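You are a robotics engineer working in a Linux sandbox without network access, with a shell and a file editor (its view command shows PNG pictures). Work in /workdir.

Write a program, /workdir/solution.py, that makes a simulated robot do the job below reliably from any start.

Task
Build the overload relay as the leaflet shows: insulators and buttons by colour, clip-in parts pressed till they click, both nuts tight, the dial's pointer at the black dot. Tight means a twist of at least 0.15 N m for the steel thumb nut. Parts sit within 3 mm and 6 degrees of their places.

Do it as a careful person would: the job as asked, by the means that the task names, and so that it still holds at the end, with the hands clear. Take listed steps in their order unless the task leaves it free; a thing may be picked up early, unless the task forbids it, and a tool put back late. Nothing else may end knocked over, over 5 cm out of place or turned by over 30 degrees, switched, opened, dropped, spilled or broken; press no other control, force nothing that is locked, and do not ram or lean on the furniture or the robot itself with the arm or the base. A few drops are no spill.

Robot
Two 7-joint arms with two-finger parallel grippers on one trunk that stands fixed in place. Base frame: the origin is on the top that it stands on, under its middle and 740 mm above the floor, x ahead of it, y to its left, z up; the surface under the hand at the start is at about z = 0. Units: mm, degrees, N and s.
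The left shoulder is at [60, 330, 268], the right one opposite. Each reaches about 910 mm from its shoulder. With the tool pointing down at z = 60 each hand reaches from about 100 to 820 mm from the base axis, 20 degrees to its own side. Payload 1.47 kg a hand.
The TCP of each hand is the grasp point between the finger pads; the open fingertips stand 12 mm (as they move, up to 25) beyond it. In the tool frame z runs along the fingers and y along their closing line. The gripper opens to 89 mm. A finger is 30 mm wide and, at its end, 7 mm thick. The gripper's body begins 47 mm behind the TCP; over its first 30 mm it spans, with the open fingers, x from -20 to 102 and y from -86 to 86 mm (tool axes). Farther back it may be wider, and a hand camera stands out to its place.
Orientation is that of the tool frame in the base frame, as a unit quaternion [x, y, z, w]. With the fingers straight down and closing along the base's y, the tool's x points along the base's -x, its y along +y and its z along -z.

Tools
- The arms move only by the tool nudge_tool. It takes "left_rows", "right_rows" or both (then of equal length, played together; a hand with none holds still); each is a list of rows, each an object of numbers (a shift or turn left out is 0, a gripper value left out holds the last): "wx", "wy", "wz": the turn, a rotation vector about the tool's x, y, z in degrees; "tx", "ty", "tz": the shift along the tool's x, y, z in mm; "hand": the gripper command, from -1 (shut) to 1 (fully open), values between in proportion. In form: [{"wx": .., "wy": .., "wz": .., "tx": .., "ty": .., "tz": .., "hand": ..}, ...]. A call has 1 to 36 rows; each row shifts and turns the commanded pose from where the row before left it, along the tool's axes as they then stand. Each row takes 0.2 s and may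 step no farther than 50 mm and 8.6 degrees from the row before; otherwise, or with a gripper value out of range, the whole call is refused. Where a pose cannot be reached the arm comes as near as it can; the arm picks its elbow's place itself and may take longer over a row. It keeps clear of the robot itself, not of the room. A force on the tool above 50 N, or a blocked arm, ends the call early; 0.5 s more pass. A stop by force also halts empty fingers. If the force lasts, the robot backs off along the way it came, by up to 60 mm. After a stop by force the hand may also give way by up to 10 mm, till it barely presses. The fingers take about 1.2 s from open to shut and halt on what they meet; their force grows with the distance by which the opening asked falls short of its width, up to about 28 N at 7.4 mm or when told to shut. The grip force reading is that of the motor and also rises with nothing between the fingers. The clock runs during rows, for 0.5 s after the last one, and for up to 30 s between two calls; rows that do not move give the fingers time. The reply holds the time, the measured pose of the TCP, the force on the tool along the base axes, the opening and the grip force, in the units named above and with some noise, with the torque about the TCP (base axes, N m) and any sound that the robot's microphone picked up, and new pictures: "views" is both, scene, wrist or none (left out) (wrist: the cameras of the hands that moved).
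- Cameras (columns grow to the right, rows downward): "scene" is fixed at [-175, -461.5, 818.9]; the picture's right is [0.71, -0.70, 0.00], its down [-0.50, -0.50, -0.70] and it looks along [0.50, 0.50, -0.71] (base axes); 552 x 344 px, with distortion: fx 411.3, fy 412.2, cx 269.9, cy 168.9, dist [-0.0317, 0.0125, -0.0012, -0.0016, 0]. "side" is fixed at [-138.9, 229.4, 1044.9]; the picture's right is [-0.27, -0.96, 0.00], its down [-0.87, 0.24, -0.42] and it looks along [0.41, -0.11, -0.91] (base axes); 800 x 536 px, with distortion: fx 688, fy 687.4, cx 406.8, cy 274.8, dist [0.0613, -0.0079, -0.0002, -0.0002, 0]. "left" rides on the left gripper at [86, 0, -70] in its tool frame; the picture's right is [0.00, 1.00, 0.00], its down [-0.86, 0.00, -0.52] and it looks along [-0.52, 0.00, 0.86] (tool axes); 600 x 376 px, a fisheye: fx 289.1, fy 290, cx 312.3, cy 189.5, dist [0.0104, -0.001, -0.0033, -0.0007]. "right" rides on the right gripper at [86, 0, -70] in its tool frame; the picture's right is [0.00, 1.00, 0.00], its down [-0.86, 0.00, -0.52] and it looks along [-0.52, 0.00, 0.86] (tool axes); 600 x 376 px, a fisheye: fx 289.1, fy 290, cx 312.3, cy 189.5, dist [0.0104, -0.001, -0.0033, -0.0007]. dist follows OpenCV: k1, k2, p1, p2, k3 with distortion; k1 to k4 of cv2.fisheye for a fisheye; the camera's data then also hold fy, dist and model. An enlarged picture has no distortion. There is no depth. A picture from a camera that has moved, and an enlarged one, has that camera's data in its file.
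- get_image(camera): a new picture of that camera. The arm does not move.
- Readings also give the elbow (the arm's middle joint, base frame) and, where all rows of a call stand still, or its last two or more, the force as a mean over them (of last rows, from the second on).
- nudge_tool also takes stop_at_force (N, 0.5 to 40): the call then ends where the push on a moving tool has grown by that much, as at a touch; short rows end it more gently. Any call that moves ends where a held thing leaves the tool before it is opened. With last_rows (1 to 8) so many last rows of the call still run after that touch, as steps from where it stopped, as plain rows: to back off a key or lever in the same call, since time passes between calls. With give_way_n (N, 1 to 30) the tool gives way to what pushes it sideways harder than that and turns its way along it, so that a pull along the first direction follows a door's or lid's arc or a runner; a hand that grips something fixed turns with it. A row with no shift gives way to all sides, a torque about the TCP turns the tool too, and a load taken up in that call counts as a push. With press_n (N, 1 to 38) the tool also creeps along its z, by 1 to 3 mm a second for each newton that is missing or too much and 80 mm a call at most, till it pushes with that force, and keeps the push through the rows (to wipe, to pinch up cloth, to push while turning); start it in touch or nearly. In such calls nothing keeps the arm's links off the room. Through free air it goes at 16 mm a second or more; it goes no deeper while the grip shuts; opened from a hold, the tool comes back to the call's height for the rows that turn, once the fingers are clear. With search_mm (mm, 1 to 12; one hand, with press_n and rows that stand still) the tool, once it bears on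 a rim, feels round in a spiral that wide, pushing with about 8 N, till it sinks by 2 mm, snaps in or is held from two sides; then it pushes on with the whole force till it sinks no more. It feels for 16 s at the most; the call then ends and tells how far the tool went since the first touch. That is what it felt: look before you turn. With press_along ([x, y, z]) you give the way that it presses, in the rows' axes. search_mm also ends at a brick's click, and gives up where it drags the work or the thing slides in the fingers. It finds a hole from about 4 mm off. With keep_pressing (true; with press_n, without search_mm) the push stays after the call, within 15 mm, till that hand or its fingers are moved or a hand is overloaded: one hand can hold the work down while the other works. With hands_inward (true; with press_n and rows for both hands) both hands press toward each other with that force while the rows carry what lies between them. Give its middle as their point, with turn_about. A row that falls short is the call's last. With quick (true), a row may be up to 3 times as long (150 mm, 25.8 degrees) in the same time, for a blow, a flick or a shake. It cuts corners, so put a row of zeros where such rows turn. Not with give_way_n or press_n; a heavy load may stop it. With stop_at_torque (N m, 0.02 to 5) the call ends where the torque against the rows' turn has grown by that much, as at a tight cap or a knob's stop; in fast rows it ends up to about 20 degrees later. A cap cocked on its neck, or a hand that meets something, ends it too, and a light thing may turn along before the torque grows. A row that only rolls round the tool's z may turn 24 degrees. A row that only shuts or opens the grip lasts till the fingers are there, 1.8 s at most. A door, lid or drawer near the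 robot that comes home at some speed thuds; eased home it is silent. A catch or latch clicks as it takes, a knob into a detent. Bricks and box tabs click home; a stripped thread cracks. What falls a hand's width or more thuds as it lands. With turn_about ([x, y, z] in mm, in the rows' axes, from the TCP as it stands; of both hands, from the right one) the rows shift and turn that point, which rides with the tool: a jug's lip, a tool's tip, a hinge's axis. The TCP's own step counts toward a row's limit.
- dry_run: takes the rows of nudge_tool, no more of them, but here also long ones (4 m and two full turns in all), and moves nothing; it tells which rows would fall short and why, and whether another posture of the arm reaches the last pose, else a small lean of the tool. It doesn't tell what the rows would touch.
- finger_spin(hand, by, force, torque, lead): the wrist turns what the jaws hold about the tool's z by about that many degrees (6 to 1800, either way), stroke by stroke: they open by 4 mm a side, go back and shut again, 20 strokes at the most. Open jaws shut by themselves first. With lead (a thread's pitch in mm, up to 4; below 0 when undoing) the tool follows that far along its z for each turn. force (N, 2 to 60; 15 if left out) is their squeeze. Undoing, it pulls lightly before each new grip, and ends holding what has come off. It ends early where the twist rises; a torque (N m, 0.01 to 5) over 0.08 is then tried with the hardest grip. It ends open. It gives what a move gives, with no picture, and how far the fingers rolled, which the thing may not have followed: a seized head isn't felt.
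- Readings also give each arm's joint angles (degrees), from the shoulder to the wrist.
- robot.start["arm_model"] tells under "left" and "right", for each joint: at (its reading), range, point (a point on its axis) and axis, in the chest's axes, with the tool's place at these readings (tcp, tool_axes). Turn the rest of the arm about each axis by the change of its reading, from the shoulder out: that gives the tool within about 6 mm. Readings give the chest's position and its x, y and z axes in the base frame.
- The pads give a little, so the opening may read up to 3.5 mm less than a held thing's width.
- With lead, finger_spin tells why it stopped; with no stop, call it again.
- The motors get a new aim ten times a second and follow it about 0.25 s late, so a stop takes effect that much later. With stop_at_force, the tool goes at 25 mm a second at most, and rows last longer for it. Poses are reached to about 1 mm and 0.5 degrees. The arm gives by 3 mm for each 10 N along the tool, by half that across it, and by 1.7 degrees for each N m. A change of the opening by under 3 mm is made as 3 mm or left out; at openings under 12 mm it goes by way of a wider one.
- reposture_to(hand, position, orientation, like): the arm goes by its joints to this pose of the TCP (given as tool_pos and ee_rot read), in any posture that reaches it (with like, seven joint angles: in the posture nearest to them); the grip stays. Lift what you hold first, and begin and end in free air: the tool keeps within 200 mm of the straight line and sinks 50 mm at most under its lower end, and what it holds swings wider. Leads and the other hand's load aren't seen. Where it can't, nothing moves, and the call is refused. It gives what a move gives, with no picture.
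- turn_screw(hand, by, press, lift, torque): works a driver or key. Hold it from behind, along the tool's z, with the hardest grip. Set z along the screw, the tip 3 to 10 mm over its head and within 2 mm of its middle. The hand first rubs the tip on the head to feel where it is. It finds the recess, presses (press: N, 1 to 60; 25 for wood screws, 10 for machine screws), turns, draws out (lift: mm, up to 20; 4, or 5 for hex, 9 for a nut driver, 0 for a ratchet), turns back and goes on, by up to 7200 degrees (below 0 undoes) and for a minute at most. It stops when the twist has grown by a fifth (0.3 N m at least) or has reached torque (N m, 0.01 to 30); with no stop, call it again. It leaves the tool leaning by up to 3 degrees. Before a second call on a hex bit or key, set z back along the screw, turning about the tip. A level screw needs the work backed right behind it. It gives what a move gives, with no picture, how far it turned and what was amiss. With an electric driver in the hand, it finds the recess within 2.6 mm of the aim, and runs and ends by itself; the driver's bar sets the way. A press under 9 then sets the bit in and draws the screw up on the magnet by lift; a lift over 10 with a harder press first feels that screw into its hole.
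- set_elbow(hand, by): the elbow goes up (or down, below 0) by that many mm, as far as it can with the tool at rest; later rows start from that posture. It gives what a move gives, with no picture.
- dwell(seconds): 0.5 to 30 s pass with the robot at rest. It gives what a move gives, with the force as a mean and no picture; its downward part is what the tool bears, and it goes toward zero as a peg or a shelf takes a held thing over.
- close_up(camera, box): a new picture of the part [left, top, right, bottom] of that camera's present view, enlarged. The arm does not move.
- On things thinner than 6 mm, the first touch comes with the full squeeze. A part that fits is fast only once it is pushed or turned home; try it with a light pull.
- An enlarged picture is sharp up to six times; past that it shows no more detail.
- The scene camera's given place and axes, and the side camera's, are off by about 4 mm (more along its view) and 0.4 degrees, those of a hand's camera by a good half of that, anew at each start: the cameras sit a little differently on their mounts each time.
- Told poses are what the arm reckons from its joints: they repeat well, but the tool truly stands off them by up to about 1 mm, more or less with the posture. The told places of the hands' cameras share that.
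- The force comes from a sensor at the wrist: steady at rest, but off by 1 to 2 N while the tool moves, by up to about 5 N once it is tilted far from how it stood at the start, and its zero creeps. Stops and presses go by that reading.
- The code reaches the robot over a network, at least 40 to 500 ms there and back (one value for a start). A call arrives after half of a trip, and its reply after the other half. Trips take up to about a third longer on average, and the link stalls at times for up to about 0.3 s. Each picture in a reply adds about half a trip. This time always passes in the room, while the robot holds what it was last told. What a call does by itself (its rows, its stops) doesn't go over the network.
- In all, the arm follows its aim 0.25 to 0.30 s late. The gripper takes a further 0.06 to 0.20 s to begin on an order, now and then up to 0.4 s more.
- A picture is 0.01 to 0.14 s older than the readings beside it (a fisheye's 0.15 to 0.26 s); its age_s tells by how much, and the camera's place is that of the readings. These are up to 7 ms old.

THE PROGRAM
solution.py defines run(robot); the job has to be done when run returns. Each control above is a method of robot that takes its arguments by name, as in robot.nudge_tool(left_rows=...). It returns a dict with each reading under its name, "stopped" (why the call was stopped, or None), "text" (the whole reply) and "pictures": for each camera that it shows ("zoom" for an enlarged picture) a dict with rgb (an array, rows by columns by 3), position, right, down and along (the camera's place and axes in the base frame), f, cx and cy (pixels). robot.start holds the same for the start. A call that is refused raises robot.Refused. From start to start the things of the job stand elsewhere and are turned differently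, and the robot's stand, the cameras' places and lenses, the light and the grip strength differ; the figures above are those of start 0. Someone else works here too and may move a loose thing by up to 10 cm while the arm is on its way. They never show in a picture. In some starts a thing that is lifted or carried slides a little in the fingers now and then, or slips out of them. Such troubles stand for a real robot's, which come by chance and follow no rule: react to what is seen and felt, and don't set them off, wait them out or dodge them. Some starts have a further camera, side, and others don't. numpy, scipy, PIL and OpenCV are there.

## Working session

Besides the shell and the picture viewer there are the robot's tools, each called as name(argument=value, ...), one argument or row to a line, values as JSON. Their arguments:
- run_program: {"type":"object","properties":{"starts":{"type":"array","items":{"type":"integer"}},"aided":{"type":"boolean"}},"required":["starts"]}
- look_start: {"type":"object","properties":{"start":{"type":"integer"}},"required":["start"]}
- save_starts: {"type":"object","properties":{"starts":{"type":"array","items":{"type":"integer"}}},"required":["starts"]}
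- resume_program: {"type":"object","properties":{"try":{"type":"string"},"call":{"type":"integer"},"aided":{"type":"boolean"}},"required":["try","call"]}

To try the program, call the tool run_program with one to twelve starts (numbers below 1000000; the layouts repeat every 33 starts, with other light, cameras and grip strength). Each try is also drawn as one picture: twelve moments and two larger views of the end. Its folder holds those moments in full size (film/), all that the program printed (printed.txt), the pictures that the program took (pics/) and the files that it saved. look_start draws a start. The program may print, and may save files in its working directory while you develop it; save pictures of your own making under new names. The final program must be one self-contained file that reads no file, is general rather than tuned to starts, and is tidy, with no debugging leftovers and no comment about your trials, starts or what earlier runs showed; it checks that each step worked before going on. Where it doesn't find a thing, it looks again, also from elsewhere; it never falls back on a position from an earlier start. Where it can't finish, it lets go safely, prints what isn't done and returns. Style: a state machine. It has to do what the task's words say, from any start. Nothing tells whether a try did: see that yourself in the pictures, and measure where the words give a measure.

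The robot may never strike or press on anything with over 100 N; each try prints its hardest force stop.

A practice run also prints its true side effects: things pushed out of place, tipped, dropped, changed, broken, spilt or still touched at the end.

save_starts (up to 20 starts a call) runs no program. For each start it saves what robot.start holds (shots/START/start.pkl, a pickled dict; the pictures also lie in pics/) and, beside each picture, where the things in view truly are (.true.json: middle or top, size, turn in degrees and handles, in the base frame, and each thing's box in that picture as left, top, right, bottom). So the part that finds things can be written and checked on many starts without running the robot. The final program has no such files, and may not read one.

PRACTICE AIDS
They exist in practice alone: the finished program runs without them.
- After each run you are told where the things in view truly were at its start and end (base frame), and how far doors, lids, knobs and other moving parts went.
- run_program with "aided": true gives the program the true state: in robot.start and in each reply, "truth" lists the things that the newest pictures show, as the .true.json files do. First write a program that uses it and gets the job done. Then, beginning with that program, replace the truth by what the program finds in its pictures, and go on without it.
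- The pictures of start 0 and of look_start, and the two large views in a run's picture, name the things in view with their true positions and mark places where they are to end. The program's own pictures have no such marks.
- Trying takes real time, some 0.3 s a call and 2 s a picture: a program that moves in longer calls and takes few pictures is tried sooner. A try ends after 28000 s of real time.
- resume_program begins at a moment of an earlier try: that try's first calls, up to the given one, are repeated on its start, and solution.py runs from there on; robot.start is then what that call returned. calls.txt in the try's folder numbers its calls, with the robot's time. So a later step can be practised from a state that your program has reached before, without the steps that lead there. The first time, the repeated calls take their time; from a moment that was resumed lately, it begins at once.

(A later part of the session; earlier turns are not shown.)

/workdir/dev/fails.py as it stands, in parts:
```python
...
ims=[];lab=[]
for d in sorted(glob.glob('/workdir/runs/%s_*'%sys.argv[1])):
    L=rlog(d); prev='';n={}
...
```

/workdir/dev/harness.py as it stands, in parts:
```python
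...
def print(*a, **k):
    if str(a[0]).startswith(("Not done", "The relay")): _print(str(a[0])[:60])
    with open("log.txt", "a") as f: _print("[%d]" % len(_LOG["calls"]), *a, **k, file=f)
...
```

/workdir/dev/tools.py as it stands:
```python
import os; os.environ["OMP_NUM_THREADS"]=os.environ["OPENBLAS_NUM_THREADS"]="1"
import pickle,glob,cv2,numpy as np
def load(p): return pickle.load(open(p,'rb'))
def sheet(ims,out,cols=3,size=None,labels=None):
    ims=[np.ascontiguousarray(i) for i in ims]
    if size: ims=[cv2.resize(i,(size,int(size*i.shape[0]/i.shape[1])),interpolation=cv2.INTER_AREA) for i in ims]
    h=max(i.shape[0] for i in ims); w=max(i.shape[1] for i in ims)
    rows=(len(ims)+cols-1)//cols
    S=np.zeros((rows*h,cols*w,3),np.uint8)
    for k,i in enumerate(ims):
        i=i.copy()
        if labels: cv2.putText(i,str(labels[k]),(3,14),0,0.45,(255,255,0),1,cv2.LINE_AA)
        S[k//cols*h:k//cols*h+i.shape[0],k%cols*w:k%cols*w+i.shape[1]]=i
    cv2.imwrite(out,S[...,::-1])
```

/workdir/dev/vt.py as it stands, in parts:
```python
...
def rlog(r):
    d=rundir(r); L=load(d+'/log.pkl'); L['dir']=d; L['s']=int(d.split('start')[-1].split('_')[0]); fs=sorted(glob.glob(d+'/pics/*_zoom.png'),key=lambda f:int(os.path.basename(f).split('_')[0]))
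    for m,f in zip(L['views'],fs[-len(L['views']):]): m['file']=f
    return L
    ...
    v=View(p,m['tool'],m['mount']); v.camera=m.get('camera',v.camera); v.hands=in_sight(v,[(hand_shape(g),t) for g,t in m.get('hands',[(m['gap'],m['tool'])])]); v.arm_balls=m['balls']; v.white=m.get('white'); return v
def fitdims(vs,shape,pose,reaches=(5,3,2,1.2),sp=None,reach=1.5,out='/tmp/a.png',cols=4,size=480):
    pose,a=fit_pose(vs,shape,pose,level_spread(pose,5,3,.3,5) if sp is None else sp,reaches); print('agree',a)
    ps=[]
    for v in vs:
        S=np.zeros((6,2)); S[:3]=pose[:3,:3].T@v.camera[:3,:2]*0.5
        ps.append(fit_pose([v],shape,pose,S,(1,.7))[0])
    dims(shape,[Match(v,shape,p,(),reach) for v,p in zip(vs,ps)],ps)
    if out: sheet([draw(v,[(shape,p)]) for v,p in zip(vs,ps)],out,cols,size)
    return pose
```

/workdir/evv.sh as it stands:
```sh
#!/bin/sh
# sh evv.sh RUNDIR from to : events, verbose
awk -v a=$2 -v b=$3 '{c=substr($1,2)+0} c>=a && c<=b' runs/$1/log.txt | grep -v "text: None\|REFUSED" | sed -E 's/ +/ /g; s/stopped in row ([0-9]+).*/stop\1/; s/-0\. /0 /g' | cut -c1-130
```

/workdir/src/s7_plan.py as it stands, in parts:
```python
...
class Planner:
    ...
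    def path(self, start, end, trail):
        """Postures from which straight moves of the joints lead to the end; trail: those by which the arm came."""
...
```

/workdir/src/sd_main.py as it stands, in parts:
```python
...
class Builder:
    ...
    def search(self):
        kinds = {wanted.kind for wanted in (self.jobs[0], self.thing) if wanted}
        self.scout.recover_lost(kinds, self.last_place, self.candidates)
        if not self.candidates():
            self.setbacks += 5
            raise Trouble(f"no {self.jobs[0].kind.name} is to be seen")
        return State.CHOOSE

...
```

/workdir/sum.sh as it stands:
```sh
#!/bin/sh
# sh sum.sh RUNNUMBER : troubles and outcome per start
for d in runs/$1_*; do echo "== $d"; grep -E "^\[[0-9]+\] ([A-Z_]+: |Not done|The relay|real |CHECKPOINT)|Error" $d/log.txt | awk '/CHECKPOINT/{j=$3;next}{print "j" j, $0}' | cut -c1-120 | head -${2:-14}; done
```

run_program(
  starts=[134,137,176,183,153,154,157,158,159,192,163,164],
)

```text
start 134: the program ran to its end; ended at 1656 s after 1098 calls; force stops 0; side effects: none; picture: runs/046_start134/film.png
truly, at the start (base frame, mm): red insulator middle [151.0, -250.0, 9.0], turned -121.0 degrees; yellow insulator middle [491.0, -302.0, 9.0], turned -69.0 degrees; blue insulator middle [425.0, -209.0, 9.0], turned -106.0 degrees; red phase barrier middle [404.0, 221.0, 22.0], turned -87.0 degrees; red phase barrier middle [407.0, 177.0, 22.0], turned -87.0 degrees; white trip bar middle [210.0, 80.0, 1.0], turned 135.0 degrees; grey relay cover middle [179.0, -480.0, 16.0], turned 40.0 degrees; bimetal heater middle [155.0, -111.0, 6.0], turned -130.0 degrees; copper pin middle [310.0, -248.0, 32.0], turned -87.0 degrees; bimetal heater middle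 [323.0, 205.0, 6.0], turned 100.0 degrees; copper pin middle [313.0, -292.0, 32.0], turned -87.0 degrees; bimetal heater middle [285.0, 82.0, 6.0], turned 170.0 degrees; copper pin middle [315.0, -336.0, 32.0], turned -87.0 degrees; grey contact block middle [431.0, 64.0, 9.0], turned 165.0 degrees; steel thumb nut middle [400.0, -387.0, 3.0], turned -50.0 degrees; steel thumb nut middle [431.0, -446.0, 3.0], turned -93.0 degrees
truly, at the end (base frame, mm): red insulator middle [294.0, -57.0, 44.0], turned 124.0 degrees; yellow insulator middle [296.0, -97.0, 44.0], turned -126.0 degrees; blue insulator middle [298.0, -137.0, 44.0], turned -74.0 degrees; red phase barrier middle [332.0, -76.0, 29.0], turned -87.0 degrees; red phase barrier middle [334.0, -116.0, 29.0], turned -87.0 degrees; white trip bar middle [333.0, -95.0, 51.0], turned -87.0 degrees; grey relay cover middle [352.0, -94.0, 52.0], turned -87.0 degrees; bimetal heater middle [331.0, -55.0, 34.0], turned 93.0 degrees; copper pin middle [294.0, -57.0, 39.0], turned 30.0 degrees; bimetal heater middle [335.0, -135.0, 34.0], turned 93.0 degrees; copper pin middle [296.0, -97.0, 39.0], turned 108.0 degrees; bimetal heater middle [333.0, -95.0, 34.0], turned 93.0 degrees; copper pin middle [298.0, -137.0, 39.0], turned 3.0 degrees; grey contact block middle [373.0, -95.0, 41.0], turned -87.0 degrees; steel thumb nut middle [376.0, -148.0, 68.0], turned 3.0 degrees; steel thumb nut middle [371.0, -38.0, 68.0], turned -72.0 degrees
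The relay is built.

start 137: the program ran to its end; ended at 1586 s after 1042 calls; force stops 0; side effects: none; picture: runs/046_start137/film.png
truly, at the start (base frame, mm): red insulator middle [268.0, -161.0, 20.0], turned -180.0 degrees; yellow insulator middle [371.0, -181.0, 12.0], turned -33.0 degrees; blue insulator middle [183.0, -35.0, 12.0], turned 89.0 degrees; red phase barrier middle [353.0, 353.0, 25.0], turned -83.0 degrees; red phase barrier middle [358.0, 310.0, 25.0], turned -83.0 degrees; white trip bar middle [455.0, -33.0, 4.0], turned 110.0 degrees; grey relay cover middle [483.0, -249.0, 19.0], turned -43.0 degrees; bimetal heater middle [145.0, -65.0, 9.0], turned 177.0 degrees; copper pin middle [290.0, -121.0, 35.0], turned -83.0 degrees; bimetal heater middle [315.0, 222.0, 9.0], turned 175.0 degrees; copper pin middle [295.0, -164.0, 35.0], turned -83.0 degrees; bimetal heater middle [230.0, 294.0, 9.0], turned 64.0 degrees; copper pin middle [301.0, -208.0, 35.0], turned -83.0 degrees; grey contact block middle [414.0, 157.0, 12.0], turned 42.0 degrees; steel thumb nut middle [159.0, -190.0, 6.0], turned -19.0 degrees; steel thumb nut middle [340.0, -354.0, 6.0], turned 14.0 degrees
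truly, at the end (base frame, mm): red insulator middle [261.0, 68.0, 47.0], turned -48.0 degrees; yellow insulator middle [266.0, 28.0, 47.0], turned 172.0 degrees; blue insulator middle [271.0, -11.0, 47.0], turned 37.0 degrees; red phase barrier middle [300.0, 53.0, 32.0], turned -83.0 degrees; red phase barrier middle [305.0, 13.0, 32.0], turned -83.0 degrees; white trip bar middle [303.0, 32.0, 54.0], turned -83.0 degrees; grey relay cover middle [321.0, 36.0, 55.0], turned -83.0 degrees; bimetal heater middle [297.0, 72.0, 37.0], turned 97.0 degrees; copper pin middle [261.0, 68.0, 42.0], turned -144.0 degrees; bimetal heater middle [307.0, -7.0, 37.0], turned -83.0 degrees; copper pin middle [266.0, 28.0, 42.0], turned -83.0 degrees; bimetal heater middle [302.0, 33.0, 37.0], turned 97.0 degrees; copper pin middle [271.0, -11.0, 42.0], turned -54.0 degrees; grey contact block middle [343.0, 36.0, 44.0], turned -83.0 degrees; steel thumb nut middle [336.0, 92.0, 71.0], turned 143.0 degrees; steel thumb nut middle [349.0, -17.0, 71.0], turned 143.0 degrees
The relay is built.

start 176: the program ran to its end; ended at 2079 s after 1150 calls; force stops 0; side effects: none; picture: runs/046_start176/film.png
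truly, at the start (base frame, mm): red insulator middle [176.0, -182.0, 19.0], turned -79.0 degrees; yellow insulator middle [46.0, -188.0, 11.0], turned 105.0 degrees; blue insulator middle [123.0, -91.0, 11.0], turned -32.0 degrees; red phase barrier middle [345.0, 286.0, 24.0], turned -93.0 degrees; red phase barrier middle [343.0, 242.0, 24.0], turned -93.0 degrees; white trip bar middle [429.0, 399.0, 3.0], turned -30.0 degrees; grey relay cover middle [318.0, -210.0, 18.0], turned 85.0 degrees; bimetal heater middle [355.0, -96.0, 8.0], turned -117.0 degrees; copper pin middle [204.0, -172.0, 34.0], turned -93.0 degrees; bimetal heater middle [54.0, 104.0, 8.0], turned 135.0 degrees; copper pin middle [202.0, -216.0, 34.0], turned -93.0 degrees; bimetal heater middle [115.0, 89.0, 8.0], turned -27.0 degrees; copper pin middle [200.0, -260.0, 34.0], turned -93.0 degrees; grey contact block middle [37.0, 205.0, 11.0], turned -157.0 degrees; steel thumb nut middle [224.0, -390.0, 5.0], turned -135.0 degrees; steel thumb nut middle [277.0, -444.0, 5.0], turned -5.0 degrees
truly, at the end (base frame, mm): red insulator middle [207.0, 19.0, 46.0], turned 59.0 degrees; yellow insulator middle [205.0, -21.0, 46.0], turned -123.0 degrees; blue insulator middle [203.0, -61.0, 46.0], turned 55.0 degrees; red phase barrier middle [243.0, -3.0, 31.0], turned -93.0 degrees; red phase barrier middle [241.0, -43.0, 31.0], turned 87.0 degrees; white trip bar middle [242.0, -22.0, 53.0], turned -92.0 degrees; grey relay cover middle [261.0, -23.0, 54.0], turned -92.0 degrees; bimetal heater middle [242.0, -22.0, 36.0], turned -93.0 degrees; copper pin middle [207.0, 19.0, 41.0], turned 10.0 degrees; bimetal heater middle [240.0, -62.0, 36.0], turned 87.0 degrees; copper pin middle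 [205.0, -20.0, 41.0], turned -19.0 degrees; bimetal heater middle [244.0, 18.0, 36.0], turned 87.0 degrees; copper pin middle [203.0, -60.0, 41.0], turned 27.0 degrees; grey contact block middle [282.0, -26.0, 44.0], turned -93.0 degrees; steel thumb nut middle [280.0, -79.0, 70.0], turned 134.0 degrees; steel thumb nut middle [285.0, 31.0, 70.0], turned -17.0 degrees
The relay is built.

start 183: the program ran to its end; ended at 1768 s after 1163 calls; force stops 0; side effects: none; picture: runs/046_start183/film.png
truly, at the start (base frame, mm): red insulator middle [252.0, -293.0, 15.0], turned -103.0 degrees; yellow insulator middle [341.0, -292.0, 7.0], turned -88.0 degrees; blue insulator middle [351.0, -168.0, 7.0], turned -1.0 degrees; red phase barrier middle [343.0, 262.0, 20.0], turned -83.0 degrees; red phase barrier middle [348.0, 218.0, 20.0], turned -83.0 degrees; white trip bar middle [218.0, 115.0, -1.0], turned 105.0 degrees; grey relay cover middle [388.0, -502.0, 14.0], turned 107.0 degrees; bimetal heater middle [395.0, 59.0, 4.0], turned 27.0 degrees; copper pin middle [277.0, -212.0, 30.0], turned -83.0 degrees; bimetal heater middle [134.0, -60.0, 4.0], turned -45.0 degrees; copper pin middle [282.0, -256.0, 30.0], turned -83.0 degrees; bimetal heater middle [143.0, 80.0, 4.0], turned -149.0 degrees; copper pin middle [287.0, -300.0, 30.0], turned -83.0 degrees; grey contact block middle [156.0, -146.0, 7.0], turned 63.0 degrees; steel thumb nut middle [190.0, -354.0, 1.0], turned -65.0 degrees; steel thumb nut middle [284.0, -400.0, 1.0], turned 160.0 degrees
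truly, at the end (base frame, mm): red insulator middle [250.0, -23.0, 42.0], turned -99.0 degrees; yellow insulator middle [255.0, -63.0, 42.0], turned -67.0 degrees; blue insulator middle [259.0, -102.0, 42.0], turned 22.0 degrees; red phase barrier middle [289.0, -39.0, 27.0], turned 97.0 degrees; red phase barrier middle [293.0, -79.0, 27.0], turned 97.0 degrees; white trip bar middle [291.0, -59.0, 49.0], turned 97.0 degrees; grey relay cover middle [309.0, -56.0, 50.0], turned -83.0 degrees; bimetal heater middle [286.0, -19.0, 32.0], turned 97.0 degrees; copper pin middle [250.0, -23.0, 37.0], turned 139.0 degrees; bimetal heater middle [291.0, -58.0, 32.0], turned -84.0 degrees; copper pin middle [255.0, -63.0, 37.0], turned 49.0 degrees; bimetal heater middle [295.0, -98.0, 32.0], turned -83.0 degrees; copper pin middle [259.0, -102.0, 37.0], turned 127.0 degrees; grey contact block middle [331.0, -56.0, 39.0], turned -83.0 degrees; steel thumb nut middle [337.0, -108.0, 66.0], turned 171.0 degrees; steel thumb nut middle [325.0, 1.0, 66.0], turned 50.0 degrees
The relay is built.

start 153: the program ran to its end; ended at 1959 s after 1183 calls; force stops 0; side effects: none; picture: runs/046_start153/film.png
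truly, at the start (base frame, mm): red insulator middle [135.0, -51.0, 4.0], turned 64.0 degrees; yellow insulator middle [95.0, -163.0, 4.0], turned 97.0 degrees; blue insulator middle [168.0, -8.0, 4.0], turned -50.0 degrees; red phase barrier middle [411.0, 380.0, 17.0], turned -94.0 degrees; red phase barrier middle [408.0, 336.0, 17.0], turned -94.0 degrees; white trip bar middle [529.0, 302.0, -4.0], turned -173.0 degrees; grey relay cover middle [365.0, -119.0, 11.0], turned -170.0 degrees; bimetal heater middle [413.0, 211.0, 1.0], turned 5.0 degrees; copper pin middle [256.0, -73.0, 27.0], turned -94.0 degrees; bimetal heater middle [201.0, 83.0, 1.0], turned 56.0 degrees; copper pin middle [253.0, -117.0, 27.0], turned -94.0 degrees; bimetal heater middle [266.0, 293.0, 1.0], turned 48.0 degrees; copper pin middle [249.0, -161.0, 27.0], turned -94.0 degrees; grey contact block middle [497.0, 493.0, 4.0], turned -88.0 degrees; steel thumb nut middle [32.0, -235.0, -2.0], turned 30.0 degrees; steel thumb nut middle [257.0, -294.0, -2.0], turned 129.0 degrees
truly, at the end (base frame, mm): red insulator middle [265.0, 119.0, 39.0], turned -76.0 degrees; yellow insulator middle [262.0, 78.0, 39.0], turned -68.0 degrees; blue insulator middle [259.0, 39.0, 39.0], turned 156.0 degrees; red phase barrier middle [300.0, 95.0, 24.0], turned 86.0 degrees; red phase barrier middle [297.0, 55.0, 24.0], turned 86.0 degrees; white trip bar middle [298.0, 75.0, 46.0], turned -94.0 degrees; grey relay cover middle [317.0, 75.0, 47.0], turned -94.0 degrees; bimetal heater middle [302.0, 116.0, 29.0], turned -94.0 degrees; copper pin middle [265.0, 118.0, 34.0], turned 12.0 degrees; bimetal heater middle [295.0, 36.0, 29.0], turned -94.0 degrees; copper pin middle [262.0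, 78.0, 34.0], turned -152.0 degrees; bimetal heater middle [299.0, 76.0, 29.0], turned -94.0 degrees; copper pin middle [259.0, 39.0, 34.0], turned -65.0 degrees; grey contact block middle [339.0, 71.0, 36.0], turned -94.0 degrees; steel thumb nut middle [343.0, 127.0, 63.0], turned 98.0 degrees; steel thumb nut middle [335.0, 18.0, 63.0], turned -71.0 degrees
The relay is built.

start 154: the program ran to its end; ended at 1500 s after 1031 calls; force stops 0; side effects: none; picture: runs/046_start154/film.png
truly, at the start (base frame, mm): red insulator middle [193.0, -114.0, 4.0], turned -37.0 degrees; yellow insulator middle [106.0, -193.0, 4.0], turned 20.0 degrees; blue insulator middle [184.0, -158.0, 4.0], turned 118.0 degrees; red phase barrier middle [394.0, 354.0, 17.0], turned -88.0 degrees; red phase barrier middle [395.0, 310.0, 17.0], turned -88.0 degrees; white trip bar middle [534.0, 322.0, -4.0], turned 162.0 degrees; grey relay cover middle [393.0, -154.0, 12.0], turned -91.0 degrees; bimetal heater middle [102.0, 140.0, 1.0], turned -48.0 degrees; copper pin middle [287.0, -112.0, 27.0], turned -88.0 degrees; bimetal heater middle [146.0, 10.0, 1.0], turned 15.0 degrees; copper pin middle [288.0, -156.0, 27.0], turned -88.0 degrees; bimetal heater middle [417.0, 179.0, 1.0], turned 138.0 degrees; copper pin middle [289.0, -200.0, 27.0], turned -88.0 degrees; grey contact block middle [467.0, 1.0, 4.0], turned -108.0 degrees; steel thumb nut middle [268.0, -265.0, -2.0], turned 86.0 degrees; steel thumb nut middle [316.0, -321.0, -2.0], turned 21.0 degrees
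truly, at the end (base frame, mm): red insulator middle [276.0, 78.0, 39.0], turned -167.0 degrees; yellow insulator middle [278.0, 39.0, 39.0], turned 159.0 degrees; blue insulator middle [279.0, -2.0, 39.0], turned -21.0 degrees; red phase barrier middle [314.0, 59.0, 24.0], turned 91.0 degrees; red phase barrier middle [314.0, 20.0, 24.0], turned -89.0 degrees; white trip bar middle [314.0, 39.0, 46.0], turned -89.0 degrees; grey relay cover middle [332.0, 40.0, 47.0], turned -88.0 degrees; bimetal heater middle [314.0, 39.0, 29.0], turned 91.0 degrees; copper pin middle [276.0, 78.0, 34.0], turned -46.0 degrees; bimetal heater middle [313.0, 79.0, 29.0], turned -89.0 degrees; copper pin middle [277.0, 39.0, 34.0], turned -45.0 degrees; bimetal heater middle [315.0, -1.0, 29.0], turned 91.0 degrees; copper pin middle [278.0, -1.0, 34.0], turned 60.0 degrees; grey contact block middle [354.0, 38.0, 37.0], turned -89.0 degrees; steel thumb nut middle [356.0, -15.0, 63.0], turned -62.0 degrees; steel thumb nut middle [353.0, 95.0, 63.0], turned 167.0 degrees
The relay is built.

start 157: the program ran to its end; ended at 2125 s after 1293 calls; force stops 0; side effects: none; picture: runs/046_start157/film.png
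truly, at the start (base frame, mm): red insulator middle [99.0, -97.0, 11.0], turned 81.0 degrees; yellow insulator middle [99.0, -224.0, 11.0], turned 151.0 degrees; blue insulator middle [158.0, -198.0, 11.0], turned 117.0 degrees; red phase barrier middle [434.0, 295.0, 24.0], turned -96.0 degrees; red phase barrier middle [429.0, 251.0, 24.0], turned -96.0 degrees; white trip bar middle [158.0, 90.0, 3.0], turned -147.0 degrees; grey relay cover middle [342.0, -261.0, 19.0], turned 82.0 degrees; bimetal heater middle [534.0, 156.0, 8.0], turned -115.0 degrees; copper pin middle [263.0, -152.0, 34.0], turned -96.0 degrees; bimetal heater middle [234.0, 185.0, 8.0], turned -155.0 degrees; copper pin middle [258.0, -196.0, 34.0], turned -96.0 degrees; bimetal heater middle [582.0, 296.0, 8.0], turned 115.0 degrees; copper pin middle [253.0, -240.0, 34.0], turned -96.0 degrees; grey contact block middle [391.0, 130.0, 11.0], turned -118.0 degrees; steel thumb nut middle [217.0, -356.0, 6.0], turned -100.0 degrees; steel thumb nut middle [313.0, -371.0, 6.0], turned 41.0 degrees
truly, at the end (base frame, mm): red insulator middle [279.0, 38.0, 46.0], turned 103.0 degrees; yellow insulator middle [275.0, -1.0, 46.0], turned 162.0 degrees; blue insulator middle [270.0, -41.0, 46.0], turned 159.0 degrees; red phase barrier middle [313.0, 14.0, 31.0], turned -97.0 degrees; red phase barrier middle [309.0, -26.0, 31.0], turned -96.0 degrees; white trip bar middle [311.0, -5.0, 53.0], turned 83.0 degrees; grey relay cover middle [330.0, -8.0, 55.0], turned -97.0 degrees; bimetal heater middle [315.0, 34.0, 36.0], turned 84.0 degrees; copper pin middle [279.0, 38.0, 41.0], turned 7.0 degrees; bimetal heater middle [311.0, -6.0, 36.0], turned -96.0 degrees; copper pin middle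 [274.0, -2.0, 41.0], turned 100.0 degrees; bimetal heater middle [306.0, -45.0, 36.0], turned 84.0 degrees; copper pin middle [270.0, -41.0, 41.0], turned -2.0 degrees; grey contact block middle [351.0, -12.0, 44.0], turned -96.0 degrees; steel thumb nut middle [345.0, -65.0, 71.0], turned -19.0 degrees; steel thumb nut middle [357.0, 44.0, 71.0], turned 29.0 degrees
The relay is built.

start 158: the program ran to its end; ended at 2037 s after 1223 calls; force stops 0; side effects: none; picture: runs/046_start158/film.png
truly, at the start (base frame, mm): red insulator middle [201.0, -99.0, 6.0], turned 144.0 degrees; yellow insulator middle [117.0, -191.0, 6.0], turned -161.0 degrees; blue insulator middle [204.0, -54.0, 6.0], turned -50.0 degrees; red phase barrier middle [399.0, 305.0, 19.0], turned -90.0 degrees; red phase barrier middle [399.0, 261.0, 19.0], turned -90.0 degrees; white trip bar middle [91.0, 226.0, -2.0], turned 150.0 degrees; grey relay cover middle [384.0, -211.0, 13.0], turned -99.0 degrees; bimetal heater middle [287.0, 172.0, 3.0], turned -80.0 degrees; copper pin middle [276.0, -158.0, 29.0], turned -90.0 degrees; bimetal heater middle [404.0, 85.0, 3.0], turned -16.0 degrees; copper pin middle [276.0, -202.0, 29.0], turned -90.0 degrees; bimetal heater middle [324.0, 372.0, 3.0], turned -87.0 degrees; copper pin middle [276.0, -246.0, 29.0], turned -90.0 degrees; grey contact block middle [158.0, 15.0, 6.0], turned 156.0 degrees; steel thumb nut middle [138.0, -267.0, 0.0], turned -145.0 degrees; steel thumb nut middle [281.0, -367.0, 0.0], turned 2.0 degrees
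truly, at the end (base frame, mm): red insulator middle [273.0, 33.0, 41.0], turned 89.0 degrees; yellow insulator middle [272.0, -7.0, 41.0], turned 62.0 degrees; blue insulator middle [272.0, -47.0, 41.0], turned 58.0 degrees; red phase barrier middle [309.0, 13.0, 26.0], turned -90.0 degrees; red phase barrier middle [309.0, -27.0, 26.0], turned -90.0 degrees; white trip bar middle [309.0, -7.0, 48.0], turned 89.0 degrees; grey relay cover middle [327.0, -8.0, 49.0], turned -91.0 degrees; bimetal heater middle [309.0, -7.0, 31.0], turned -91.0 degrees; copper pin middle [273.0, 33.0, 36.0], turned -74.0 degrees; bimetal heater middle [309.0, 33.0, 31.0], turned 90.0 degrees; copper pin middle [272.0, -7.0, 36.0], turned 32.0 degrees; bimetal heater middle [309.0, -47.0, 31.0], turned 90.0 degrees; copper pin middle [272.0, -47.0, 36.0], turned -74.0 degrees; grey contact block middle [349.0, -9.0, 38.0], turned -90.0 degrees; steel thumb nut middle [350.0, 48.0, 65.0], turned 171.0 degrees; steel thumb nut middle [349.0, -62.0, 65.0], turned 179.0 degrees
The relay is built.

start 159: the program ran to its end; ended at 2118 s after 1233 calls; force stops 0; side effects: none; picture: runs/046_start159/film.png
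truly, at the start (base frame, mm): red insulator middle [246.0, -149.0, 14.0], turned -21.0 degrees; yellow insulator middle [147.0, -153.0, 6.0], turned -63.0 degrees; blue insulator middle [114.0, 13.0, 6.0], turned -114.0 degrees; red phase barrier middle [349.0, 358.0, 19.0], turned -84.0 degrees; red phase barrier middle [354.0, 315.0, 19.0], turned -84.0 degrees; white trip bar middle [488.0, 377.0, -2.0], turned -102.0 degrees; grey relay cover middle [453.0, -167.0, 14.0], turned 98.0 degrees; bimetal heater middle [362.0, 263.0, 3.0], turned 54.0 degrees; copper pin middle [281.0, -115.0, 29.0], turned -84.0 degrees; bimetal heater middle [270.0, 208.0, 3.0], turned -8.0 degrees; copper pin middle [286.0, -159.0, 29.0], turned -84.0 degrees; bimetal heater middle [416.0, 197.0, 3.0], turned 168.0 degrees; copper pin middle [291.0, -203.0, 29.0], turned -84.0 degrees; grey contact block middle [215.0, 301.0, 6.0], turned -131.0 degrees; steel thumb nut middle [364.0, -264.0, 0.0], turned 93.0 degrees; steel thumb nut middle [420.0, -295.0, 0.0], turned -146.0 degrees
truly, at the end (base frame, mm): red insulator middle [255.0, 74.0, 41.0], turned -73.0 degrees; yellow insulator middle [259.0, 34.0, 41.0], turned -144.0 degrees; blue insulator middle [264.0, -5.0, 41.0], turned 178.0 degrees; red phase barrier middle [294.0, 58.0, 26.0], turned 96.0 degrees; red phase barrier middle [298.0, 18.0, 26.0], turned 96.0 degrees; white trip bar middle [295.0, 39.0, 48.0], turned 96.0 degrees; grey relay cover middle [314.0, 41.0, 50.0], turned -83.0 degrees; bimetal heater middle [291.0, 78.0, 31.0], turned 96.0 degrees; copper pin middle [255.0, 74.0, 36.0], turned -113.0 degrees; bimetal heater middle [296.0, 39.0, 31.0], turned 96.0 degrees; copper pin middle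 [259.0, 35.0, 36.0], turned -99.0 degrees; bimetal heater middle [300.0, -1.0, 31.0], turned -84.0 degrees; copper pin middle [264.0, -5.0, 36.0], turned -99.0 degrees; grey contact block middle [336.0, 41.0, 39.0], turned -84.0 degrees; steel thumb nut middle [342.0, -12.0, 65.0], turned 150.0 degrees; steel thumb nut middle [330.0, 98.0, 65.0], turned 156.0 degrees
The relay is built.

start 192: the program ran to its end; ended at 1714 s after 1069 calls; force stops 0; side effects: none; picture: runs/046_start192/film.png
truly, at the start (base frame, mm): red insulator middle [246.0, -149.0, 14.0], turned -21.0 degrees; yellow insulator middle [147.0, -153.0, 6.0], turned -63.0 degrees; blue insulator middle [114.0, 13.0, 6.0], turned -114.0 degrees; red phase barrier middle [349.0, 358.0, 19.0], turned -84.0 degrees; red phase barrier middle [354.0, 315.0, 19.0], turned -84.0 degrees; white trip bar middle [488.0, 377.0, -2.0], turned -102.0 degrees; grey relay cover middle [453.0, -167.0, 14.0], turned 98.0 degrees; bimetal heater middle [362.0, 263.0, 3.0], turned 54.0 degrees; copper pin middle [281.0, -115.0, 29.0], turned -84.0 degrees; bimetal heater middle [270.0, 208.0, 3.0], turned -8.0 degrees; copper pin middle [286.0, -159.0, 29.0], turned -84.0 degrees; bimetal heater middle [416.0, 197.0, 3.0], turned 168.0 degrees; copper pin middle [291.0, -203.0, 29.0], turned -84.0 degrees; grey contact block middle [215.0, 301.0, 6.0], turned -131.0 degrees; steel thumb nut middle [364.0, -264.0, 0.0], turned 93.0 degrees; steel thumb nut middle [420.0, -295.0, 0.0], turned -146.0 degrees
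truly, at the end (base frame, mm): red insulator middle [255.0, 74.0, 41.0], turned 45.0 degrees; yellow insulator middle [259.0, 34.0, 41.0], turned -39.0 degrees; blue insulator middle [264.0, -5.0, 41.0], turned -106.0 degrees; red phase barrier middle [294.0, 58.0, 26.0], turned 96.0 degrees; red phase barrier middle [297.0, 18.0, 26.0], turned 96.0 degrees; white trip bar middle [296.0, 38.0, 48.0], turned -84.0 degrees; grey relay cover middle [314.0, 40.0, 49.0], turned -85.0 degrees; bimetal heater middle [295.0, 38.0, 31.0], turned 96.0 degrees; copper pin middle [255.0, 74.0, 36.0], turned -39.0 degrees; bimetal heater middle [300.0, -2.0, 31.0], turned 96.0 degrees; copper pin middle [259.0, 34.0, 36.0], turned -39.0 degrees; bimetal heater middle [291.0, 78.0, 31.0], turned -84.0 degrees; copper pin middle [263.0, -5.0, 36.0], turned 171.0 degrees; grey contact block middle [336.0, 40.0, 39.0], turned -84.0 degrees; steel thumb nut middle [330.0, 97.0, 65.0], turned 49.0 degrees; steel thumb nut middle [342.0, -12.0, 65.0], turned 130.0 degrees
The relay is built.

start 163: the program ran to its end; ended at 2081 s after 1232 calls; force stops 0; side effects: none; picture: runs/046_start163/film.png
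truly, at the start (base frame, mm): red insulator middle [123.0, -34.0, 11.0], turned 80.0 degrees; yellow insulator middle [165.0, -207.0, 11.0], turned 39.0 degrees; blue insulator middle [84.0, -18.0, 11.0], turned -80.0 degrees; red phase barrier middle [362.0, 355.0, 24.0], turned -86.0 degrees; red phase barrier middle [365.0, 311.0, 24.0], turned -86.0 degrees; white trip bar middle [178.0, 272.0, 3.0], turned 86.0 degrees; grey relay cover middle [367.0, -137.0, 19.0], turned -91.0 degrees; bimetal heater middle [318.0, 373.0, 8.0], turned 145.0 degrees; copper pin middle [275.0, -116.0, 34.0], turned -86.0 degrees; bimetal heater middle [95.0, 110.0, 8.0], turned -98.0 degrees; copper pin middle [278.0, -160.0, 34.0], turned -86.0 degrees; bimetal heater middle [425.0, 306.0, 8.0], turned 145.0 degrees; copper pin middle [281.0, -203.0, 34.0], turned -86.0 degrees; grey contact block middle [160.0, 45.0, 11.0], turned -7.0 degrees; steel thumb nut middle [166.0, -343.0, 6.0], turned 10.0 degrees; steel thumb nut middle [245.0, -411.0, 6.0], turned -55.0 degrees
truly, at the end (base frame, mm): red insulator middle [256.0, 75.0, 47.0], turned 162.0 degrees; yellow insulator middle [259.0, 35.0, 47.0], turned -136.0 degrees; blue insulator middle [261.0, -5.0, 47.0], turned 68.0 degrees; red phase barrier middle [294.0, 57.0, 31.0], turned -86.0 degrees; red phase barrier middle [296.0, 17.0, 31.0], turned -86.0 degrees; white trip bar middle [295.0, 38.0, 54.0], turned -86.0 degrees; grey relay cover middle [314.0, 38.0, 55.0], turned -86.0 degrees; bimetal heater middle [298.0, -3.0, 37.0], turned 94.0 degrees; copper pin middle [256.0, 75.0, 42.0], turned -160.0 degrees; bimetal heater middle [292.0, 77.0, 37.0], turned 94.0 degrees; copper pin middle [259.0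, 35.0, 42.0], turned -160.0 degrees; bimetal heater middle [295.0, 37.0, 37.0], turned -86.0 degrees; copper pin middle [261.0, -5.0, 42.0], turned -145.0 degrees; grey contact block middle [335.0, 38.0, 44.0], turned -86.0 degrees; steel thumb nut middle [331.0, 95.0, 71.0], turned -160.0 degrees; steel thumb nut middle [339.0, -15.0, 71.0], turned -98.0 degrees
The relay is built.

start 164: the program ran to its end; ended at 2029 s after 1239 calls; force stops 0; side effects: none; picture: runs/046_start164/film.png
truly, at the start (base frame, mm): red insulator middle [384.0, -200.0, 4.0], turned 90.0 degrees; yellow insulator middle [170.0, -311.0, 4.0], turned 149.0 degrees; blue insulator middle [305.0, -222.0, 4.0], turned 17.0 degrees; red phase barrier middle [342.0, 294.0, 17.0], turned -90.0 degrees; red phase barrier middle [343.0, 250.0, 17.0], turned -90.0 degrees; white trip bar middle [337.0, 148.0, -4.0], turned 62.0 degrees; grey relay cover middle [145.0, -499.0, 12.0], turned -173.0 degrees; bimetal heater middle [116.0, 168.0, 1.0], turned -149.0 degrees; copper pin middle [226.0, -170.0, 27.0], turned -90.0 degrees; bimetal heater middle [135.0, 233.0, 1.0], turned -135.0 degrees; copper pin middle [226.0, -214.0, 27.0], turned -90.0 degrees; bimetal heater middle [388.0, 323.0, 1.0], turned -101.0 degrees; copper pin middle [226.0, -258.0, 27.0], turned -90.0 degrees; grey contact block middle [172.0, 357.0, 4.0], turned -41.0 degrees; steel thumb nut middle [125.0, -215.0, -2.0], turned 147.0 degrees; steel thumb nut middle [239.0, -401.0, -2.0], turned -101.0 degrees
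truly, at the end (base frame, mm): red insulator middle [219.0, 21.0, 39.0], turned -73.0 degrees; yellow insulator middle [220.0, -19.0, 39.0], turned 41.0 degrees; blue insulator middle [219.0, -59.0, 39.0], turned -89.0 degrees; red phase barrier middle [256.0, 1.0, 24.0], turned 90.0 degrees; red phase barrier middle [256.0, -39.0, 24.0], turned -90.0 degrees; white trip bar middle [256.0, -18.0, 46.0], turned -90.0 degrees; grey relay cover middle [275.0, -19.0, 48.0], turned -89.0 degrees; bimetal heater middle [256.0, -58.0, 29.0], turned 90.0 degrees; copper pin middle [219.0, 21.0, 34.0], turned -163.0 degrees; bimetal heater middle [256.0, 22.0, 29.0], turned -90.0 degrees; copper pin middle [219.0, -19.0, 34.0], turned -150.0 degrees; bimetal heater middle [256.0, -18.0, 29.0], turned -90.0 degrees; copper pin middle [219.0, -59.0, 34.0], turned -135.0 degrees; grey contact block middle [296.0, -20.0, 37.0], turned -90.0 degrees; steel thumb nut middle [296.0, 37.0, 63.0], turned -146.0 degrees; steel thumb nut middle [297.0, -73.0, 63.0], turned 79.0 degrees
The relay is built.
```

```bash
cd /workdir; cp -r src backup/src_046; sh sum.sh 046 9 | grep -v "real\|is built" | cut -c1-120; cd dev; cat > ends.py <<'EOF'
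from vt import *
import sys
ims=[]
for d in sorted(glob.glob('/workdir/runs/%s_*'%sys.argv[1])):
    fs=sorted(glob.glob(d+'/pics/*_zoom.png'),key=lambda f:int(os.path.basename(f).split('_')[0]))
    im=cv2.imread(fs[int(sys.argv[2])])[...,::-1].copy(); cv2.putText(im,d.split('start')[-1],(5,40),0,1.4,(255,255,0),3); ims.append(im)
sheet(ims,'/tmp/a.png',4,400)
EOF
python ends.py 046 -4
```

```text
== runs/046_start134
j6 [399] PICK: the contact block does not lie in the fingers as it should
j6 [405] REGRIP: the contact block does not lie in the fingers as it should
j6 [407] REGRIP: the contact block does not lie in the fingers as it should
== runs/046_start137
== runs/046_start153
j2 [149] PICK: the heater is not where it was
j16 [986] AIM: the left arm was stopped on its way
== runs/046_start154
== runs/046_start157
j9 [616] AIM: the left arm was stopped on its way
== runs/046_start158
j4 [345] PICK: the heater is not where it was
== runs/046_start159
j2 [177] REGRIP: the left hand fell short
j6 [422] PICK: the right hand was stopped on its way
j13 [758] AIM: the left arm was stopped on its way
j17 [1054] PICK: the blue button is not where it was
== runs/046_start163
j5 [389] PICK: the right hand met something on its way
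== runs/046_start164
== runs/046_start176
== runs/046_start183
j14 [774] PICK: the right hand was stopped on its way
== runs/046_start192
```

View /tmp/a.png

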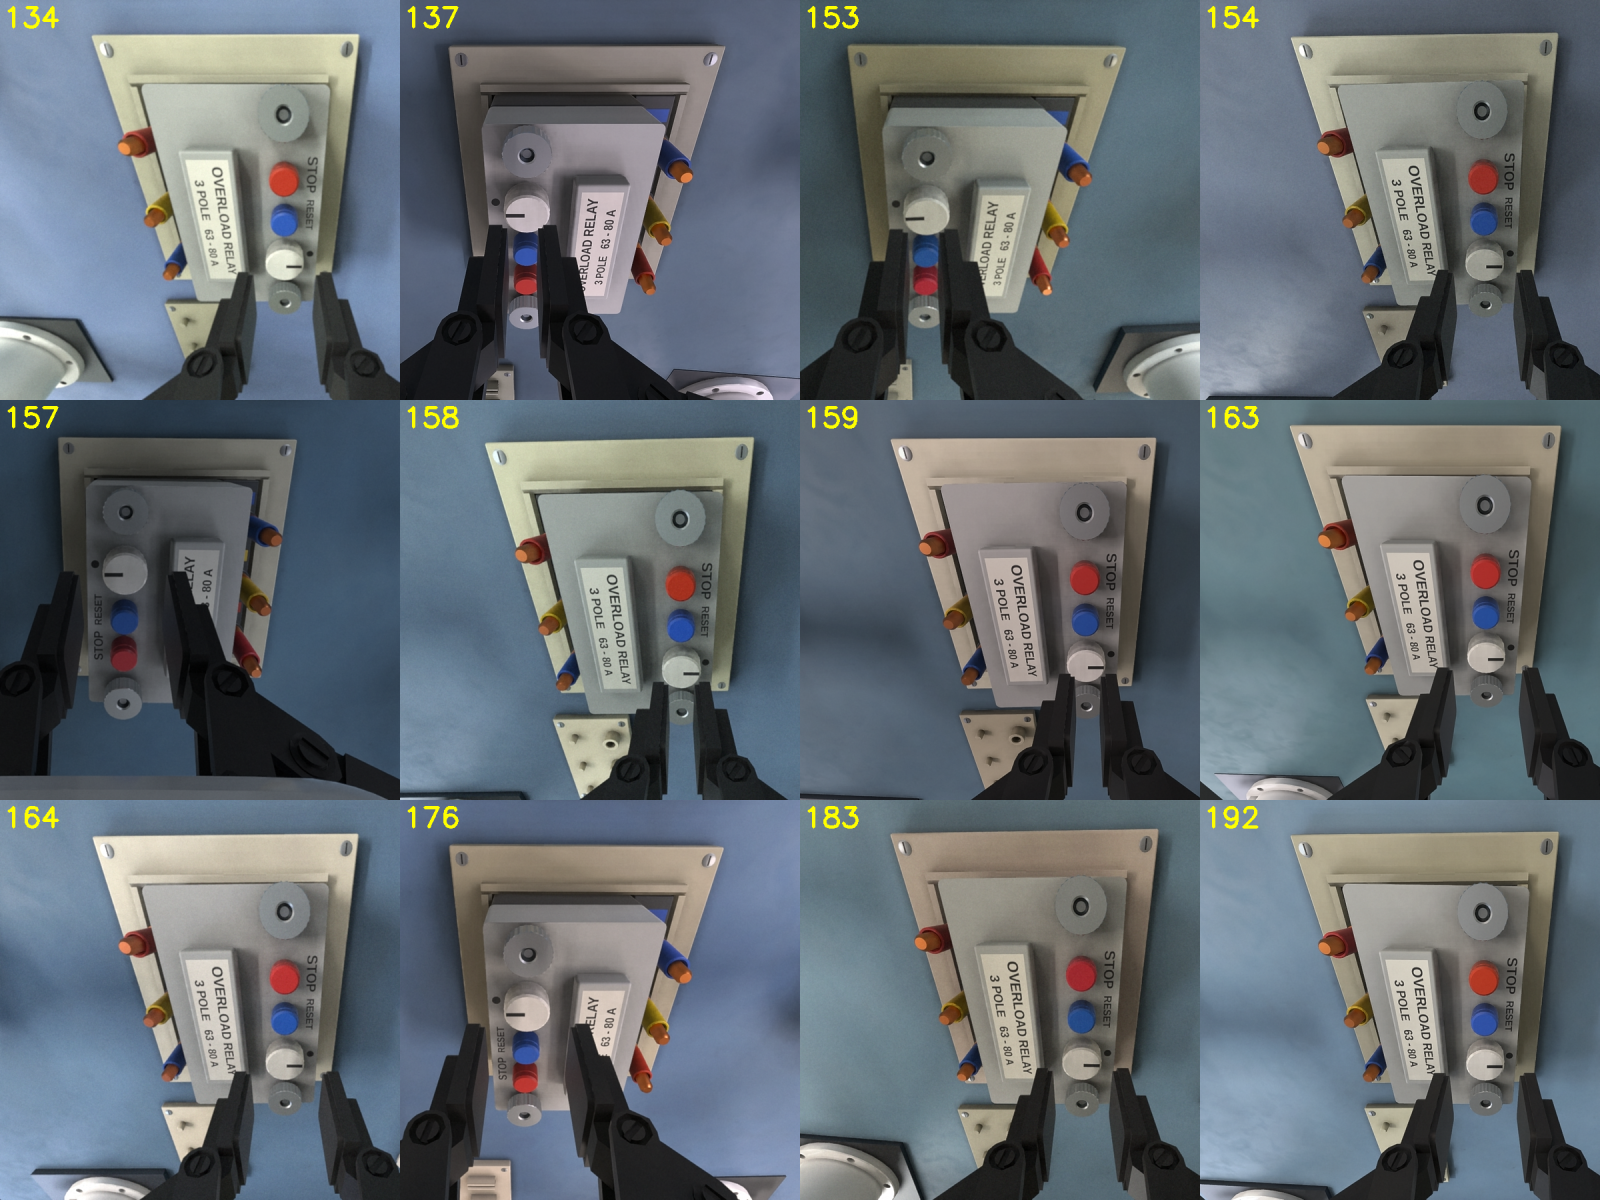

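```bash
cd /workdir && cat > dev/verify.py <<'EOF'
import glob,pickle,sys,re
for d in sorted(glob.glob('/workdir/runs/%s_*'%sys.argv[1])):
    L=pickle.load(open(d+'/log.pkl','rb')); t=open(d+'/log.txt').read()
    snaps=sum('snap' in str(c[2].get('heard')) for c in L['calls']); other={str(c[2].get('heard')) for c in L['calls']}-{'None','snap'}
    tq=[re.search(r'(-?[\d.]+) gap',l).group(1) for l in t.split('\n') if re.search('stroke 0.[23]|stroke 0.19',l) and 'torque' in l]
    print(d[-8:],'snaps',snaps,other,'torques',tq,[re.sub(' +',' ',l) for l in t.split('\n') if 'seated' in l][-1])
EOF
python dev/verify.py 046; sh evv.sh 046_start134 380 445 | cut -c1-150; sh evv.sh 046_start159 160 195 | cut -c1-250; sh evv.sh 046_start163 375 420 | cut -c1-200
```

```text
start134 snaps 10 set() torques ['-0.09', '-0.08'] [1081] seated 1 0.84 [ 0.01 0.02 -0.18] [0. 0.4 0.4]
start137 snaps 10 set() torques ['-0.07', '-0.08'] [1031] seated 1 0.91 [ 0.02 -0. -0.08] [ 0.1 0.1 -0.5]
start153 snaps 10 {'thud'} torques ['-0.12', '-0.07'] [1169] seated 1 0.88 [ 0.12 0.02 -0.09] [ 0.2 -0. 2.6]
start154 snaps 10 set() torques ['-0.08', '-0.06'] [1019] seated 1 0.83 [-0.03 -0.09 -0.08] [0.1 0.4 0.3]
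start157 snaps 10 {'thud, thud'} torques ['-0.04', '-0.05'] [1266] seated 1 0.8 [ 0.19 0.04 -0.21] [ 0. -0. 0.4]
start158 snaps 10 set() torques ['-0.051', '-0.03'] [1213] seated 1 0.84 [ 0.11 -0.04 -0.21] [0.1 0.2 0.7]
start159 snaps 10 set() torques ['0.03', '-0.11'] [1212] seated 1 0.8 [ 0.16 0. -0. ] [-0.2 -0.3 -1. ]
start163 snaps 10 set() torques ['-0.14', '-0.069'] [1220] seated 1 0.87 [-0.17 -0.02 0.08] [0.1 0.1 0. ]
start164 snaps 10 set() torques ['-0.09', '-0.08'] [1203] seated 1 0.82 [-0.02 0.01 -0.16] [0.1 0.4 0.2]
start176 snaps 10 set() torques ['-0.029', '-0.08'] [1115] seated 1 0.87 [ 0.11 -0.09 -0.15] [ 0. -0.1 0.2]
start183 snaps 10 set() torques ['-0.101', '0.001'] [1139] seated 1 0.85 [-0.17 -0. -0.02] [-0.3 0.5 -0.6]
start192 snaps 10 set() torques ['-0.03', '-0.09'] [1055] seated 1 0.83 [ 0.11 -0.14 -0.03] [-0.3 0. 0.1]
[382] fixture right 1 1.6 [-0.06 -0.83 0.18] [ 0.26 -0.16 -0.21]
[383] fixture left 1 1.56 [-0.39 -0.25 -0.03] [-0.01 -0.1 -0.01]
[385] seated 1 0.88 [-0.39 0.51 0.29] [ 0.4 0. -0.1]
[385] CHECKPOINT 6
[385] pick contact block left PASS 72 1.0 86 [ 36. 10. 0. 129. 0 40. -69.]
[391] seen 0.97 [0.97 0.91 1. ] [0.24 0.16]
[394] seen 0.94 [0.94 0.88 1. ] [0.35 0.03]
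[396] gap 72.0 72
[399] in hand 1 36 [0.44] [ 4.44 -0.29 10.73] [ 0.3 17.1 -0.1]
[399] PICK: the contact block does not lie in the fingers as it should
[405] in hand 1 36 [0.34] [-1.24 0.12 7.43] [ 0.2 15.7 0.2]
[405] REGRIP: the contact block does not lie in the fingers as it should
[407] in hand 1 36 [0.33] [-1.24 0.15 7.38] [ 0.1 15.8 0.3]
[407] REGRIP: the contact block does not lie in the fingers as it should
[414] in hand 1 36 [0.29] [-1.77 -0.27 8.86] [ 0.2 15.3 0.1]
[416] set down [226. 54. 9.] 18.535821498542248 [ 60. -8. -2. 164. 0 24. -1.]
[423] found contact block [211.5 73.8 8.6] [0. 1. 0.] 0.99
[423] doubted contact block [210. 78. 9.] 0.5 False False
[435] studied contact block [211.2 74. 8.9] [0. 1. 0.] 0.92 0.1 0.2
[435] CHECKPOINT 6
[435] pick contact block right PASS 72 1.0 86 [ 69. 6. 0. 136. 0 39. 129.]
[439] seen 0.96 [0.96 0.96 1. ] [0.13 0.21]
[442] seen 0.95 [0.95 0.96 1. ] [0.15 0.06]
[444] gap 72.0 72
[160] gap 24.1 24
[163] in hand 1 1 [0.84] [ 1.07 -0.48 -0.82] [ 0.2 -3.9 0.1]
[169] in hand 1 36 [0.82] [-0.51 0.2 5.85] [-0.1 12.6 0.2]
[169] pass [ 74. -44. 9. 168. 156. -5. 7.] [ 61. -61. -4. 166. -158. -26. -57.] [159. -33. 183.]
[175] offered 1 0.86 [-0.1 0.37 1.31] [0.6 0.1 0.4]
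[177] REGRIP: the left hand fell short
[191] in hand 1 36 [0.89] [-0.79 0.19 -1.08] [0 -5.7 0 ]
[191] pass [ 67. -56. -15. 168. -151. -12. -78.] [ 59. -70. -5. 164. -158. -30. -61.] [160. -38. 242.]
[376] seated 1 0.89 [0.26 0.05 0.3 ] [ 0.3 -0.3 0.2]
[376] CHECKPOINT 5
[376] pick trip bar right MOVE 20.0 10.0 34.0 [79. 30. 0. 99. 0 51. -8.]
[385] seen 1.0 [1. 1. 1.] [1.15 0.11]
[388] seen 0.99 [0.99 1. 1. ] [0.2 0.11]
[389] PICK: the right hand met something on its way
[389] text: stop20
[398] found trip bar [153.3 220.6 3.3] [0 0.01 1. ] 1.0
[416] studied trip bar [153.3 220.4 3.1] [ 0. -0.01 1. ] 0.98 0.4 -0.2
[416] CHECKPOINT 5
[416] pick trip bar right FIT 20 0.0 34 [ 91. 26. -12. 106. 7. 49. 168.]
```

```bash
cd /workdir && grep "stroke" runs/046_start137/log.txt | tail -5 | sed 's/  */ /g' | cut -c1-170; cd dev; python - <<'EOF'
from vt import *
for d in sorted(glob.glob('/workdir/runs/046_*')):
    L=load(d+'/log.pkl'); out=[]
    for i,(n,k,R,_) in enumerate(L['calls']):
        if k.get('stop_at_torque',0)>0.15:
            h='left' if 'left_rows' in k else 'right'; P=L['calls'][i-1][2]; Q=L['calls'][i-2][2]
            out.append((k['stop_at_torque'],Q[h+'_torque'][2],P[h+'_torque'][2],R[h+'_torque'][2],round(R[h+'_joint angles'][6]-P[h+'_joint angles'][6])))
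            txt=R['stopped']
    print(d[-3:],out)
print(txt)
EOF
```

```text
[869] stroke 0.10 [-0.1 -0.5 1.2] [ 0.2 0.1 -51.1] [0. 2. 0.] 0.03 gap 21.6 
[873] stroke 0.10 [-0.4 0.3 1. ] [ 0.1 0.1 -50.6] [ 0. -1. -0.] -0.01 gap 22.1 
[877] stroke 0.10 [-0.1 -0.1 0.9] [ 0.1 0.1 -50.6] [ 0. -1. 0.] -0.01 gap 20.9 
[881] stroke 0.10 [-0.1 0.2 1.4] [ 0.2 -0.6 99.4] [-0. -0. -0.] -0.04 gap 21.1 stopped in row 5 (right hand): the torque grew by the amount asked; th 
[885] stroke 0.30 [-0.3 0.1 0.8] [ 0.4 -0.4 106.3] [ 0. 0. -0.] -0.08 gap 21.1 stopped in row 13 (right hand): the torque grew by the amount asked; t 
134 [(0.3, 0.0, 0.02, -0.09, 12), (0.3, 0.01, 0.02, -0.08, 35)]
137 [(0.3, -0.01, -0.01, -0.07, -12), (0.3, 0.01, 0.02, -0.08, 34)]
153 [(0.3, -0.02, -0.06, -0.12, -17), (0.3, 0.0, -0.04, -0.07, -11)]
154 [(0.3, 0.0, -0.01, -0.08, -17), (0.3, 0.01, 0.03, -0.06, -21)]
157 [(0.3, 0.01, 0.01, -0.04, 15), (0.3, -0.01, -0.04, -0.05, -30)]
158 [(0.3, -0.01, -0.01, -0.05, -11), (0.3, 0.01, 0.02, -0.03, 38)]
159 [(0.3, -0.01, -0.01, 0.03, 8), (0.3, -0.01, -0.03, -0.11, -38)]
163 [(0.3, -0.03, -0.08, -0.14, 16), (0.3, -0.04, -0.02, -0.07, 42)]
164 [(0.3, -0.02, 0.0, -0.09, -6), (0.3, 0.0, -0.01, -0.08, 16)]
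176 [(0.3, 0.02, 0.03, -0.03, 29), (0.3, -0.02, -0.02, -0.08, -25)]
183 [(0.3, 0.0, -0.01, -0.1, 42), (0.3, 0.01, 0.01, 0.0, 41)]
192 [(0.3, 0.01, 0.02, -0.03, -33), (0.3, 0.01, -0.04, -0.09, 31)]
stopped in row 11 (right hand): the torque grew by the amount asked; the commanded pose is now the measured one
```

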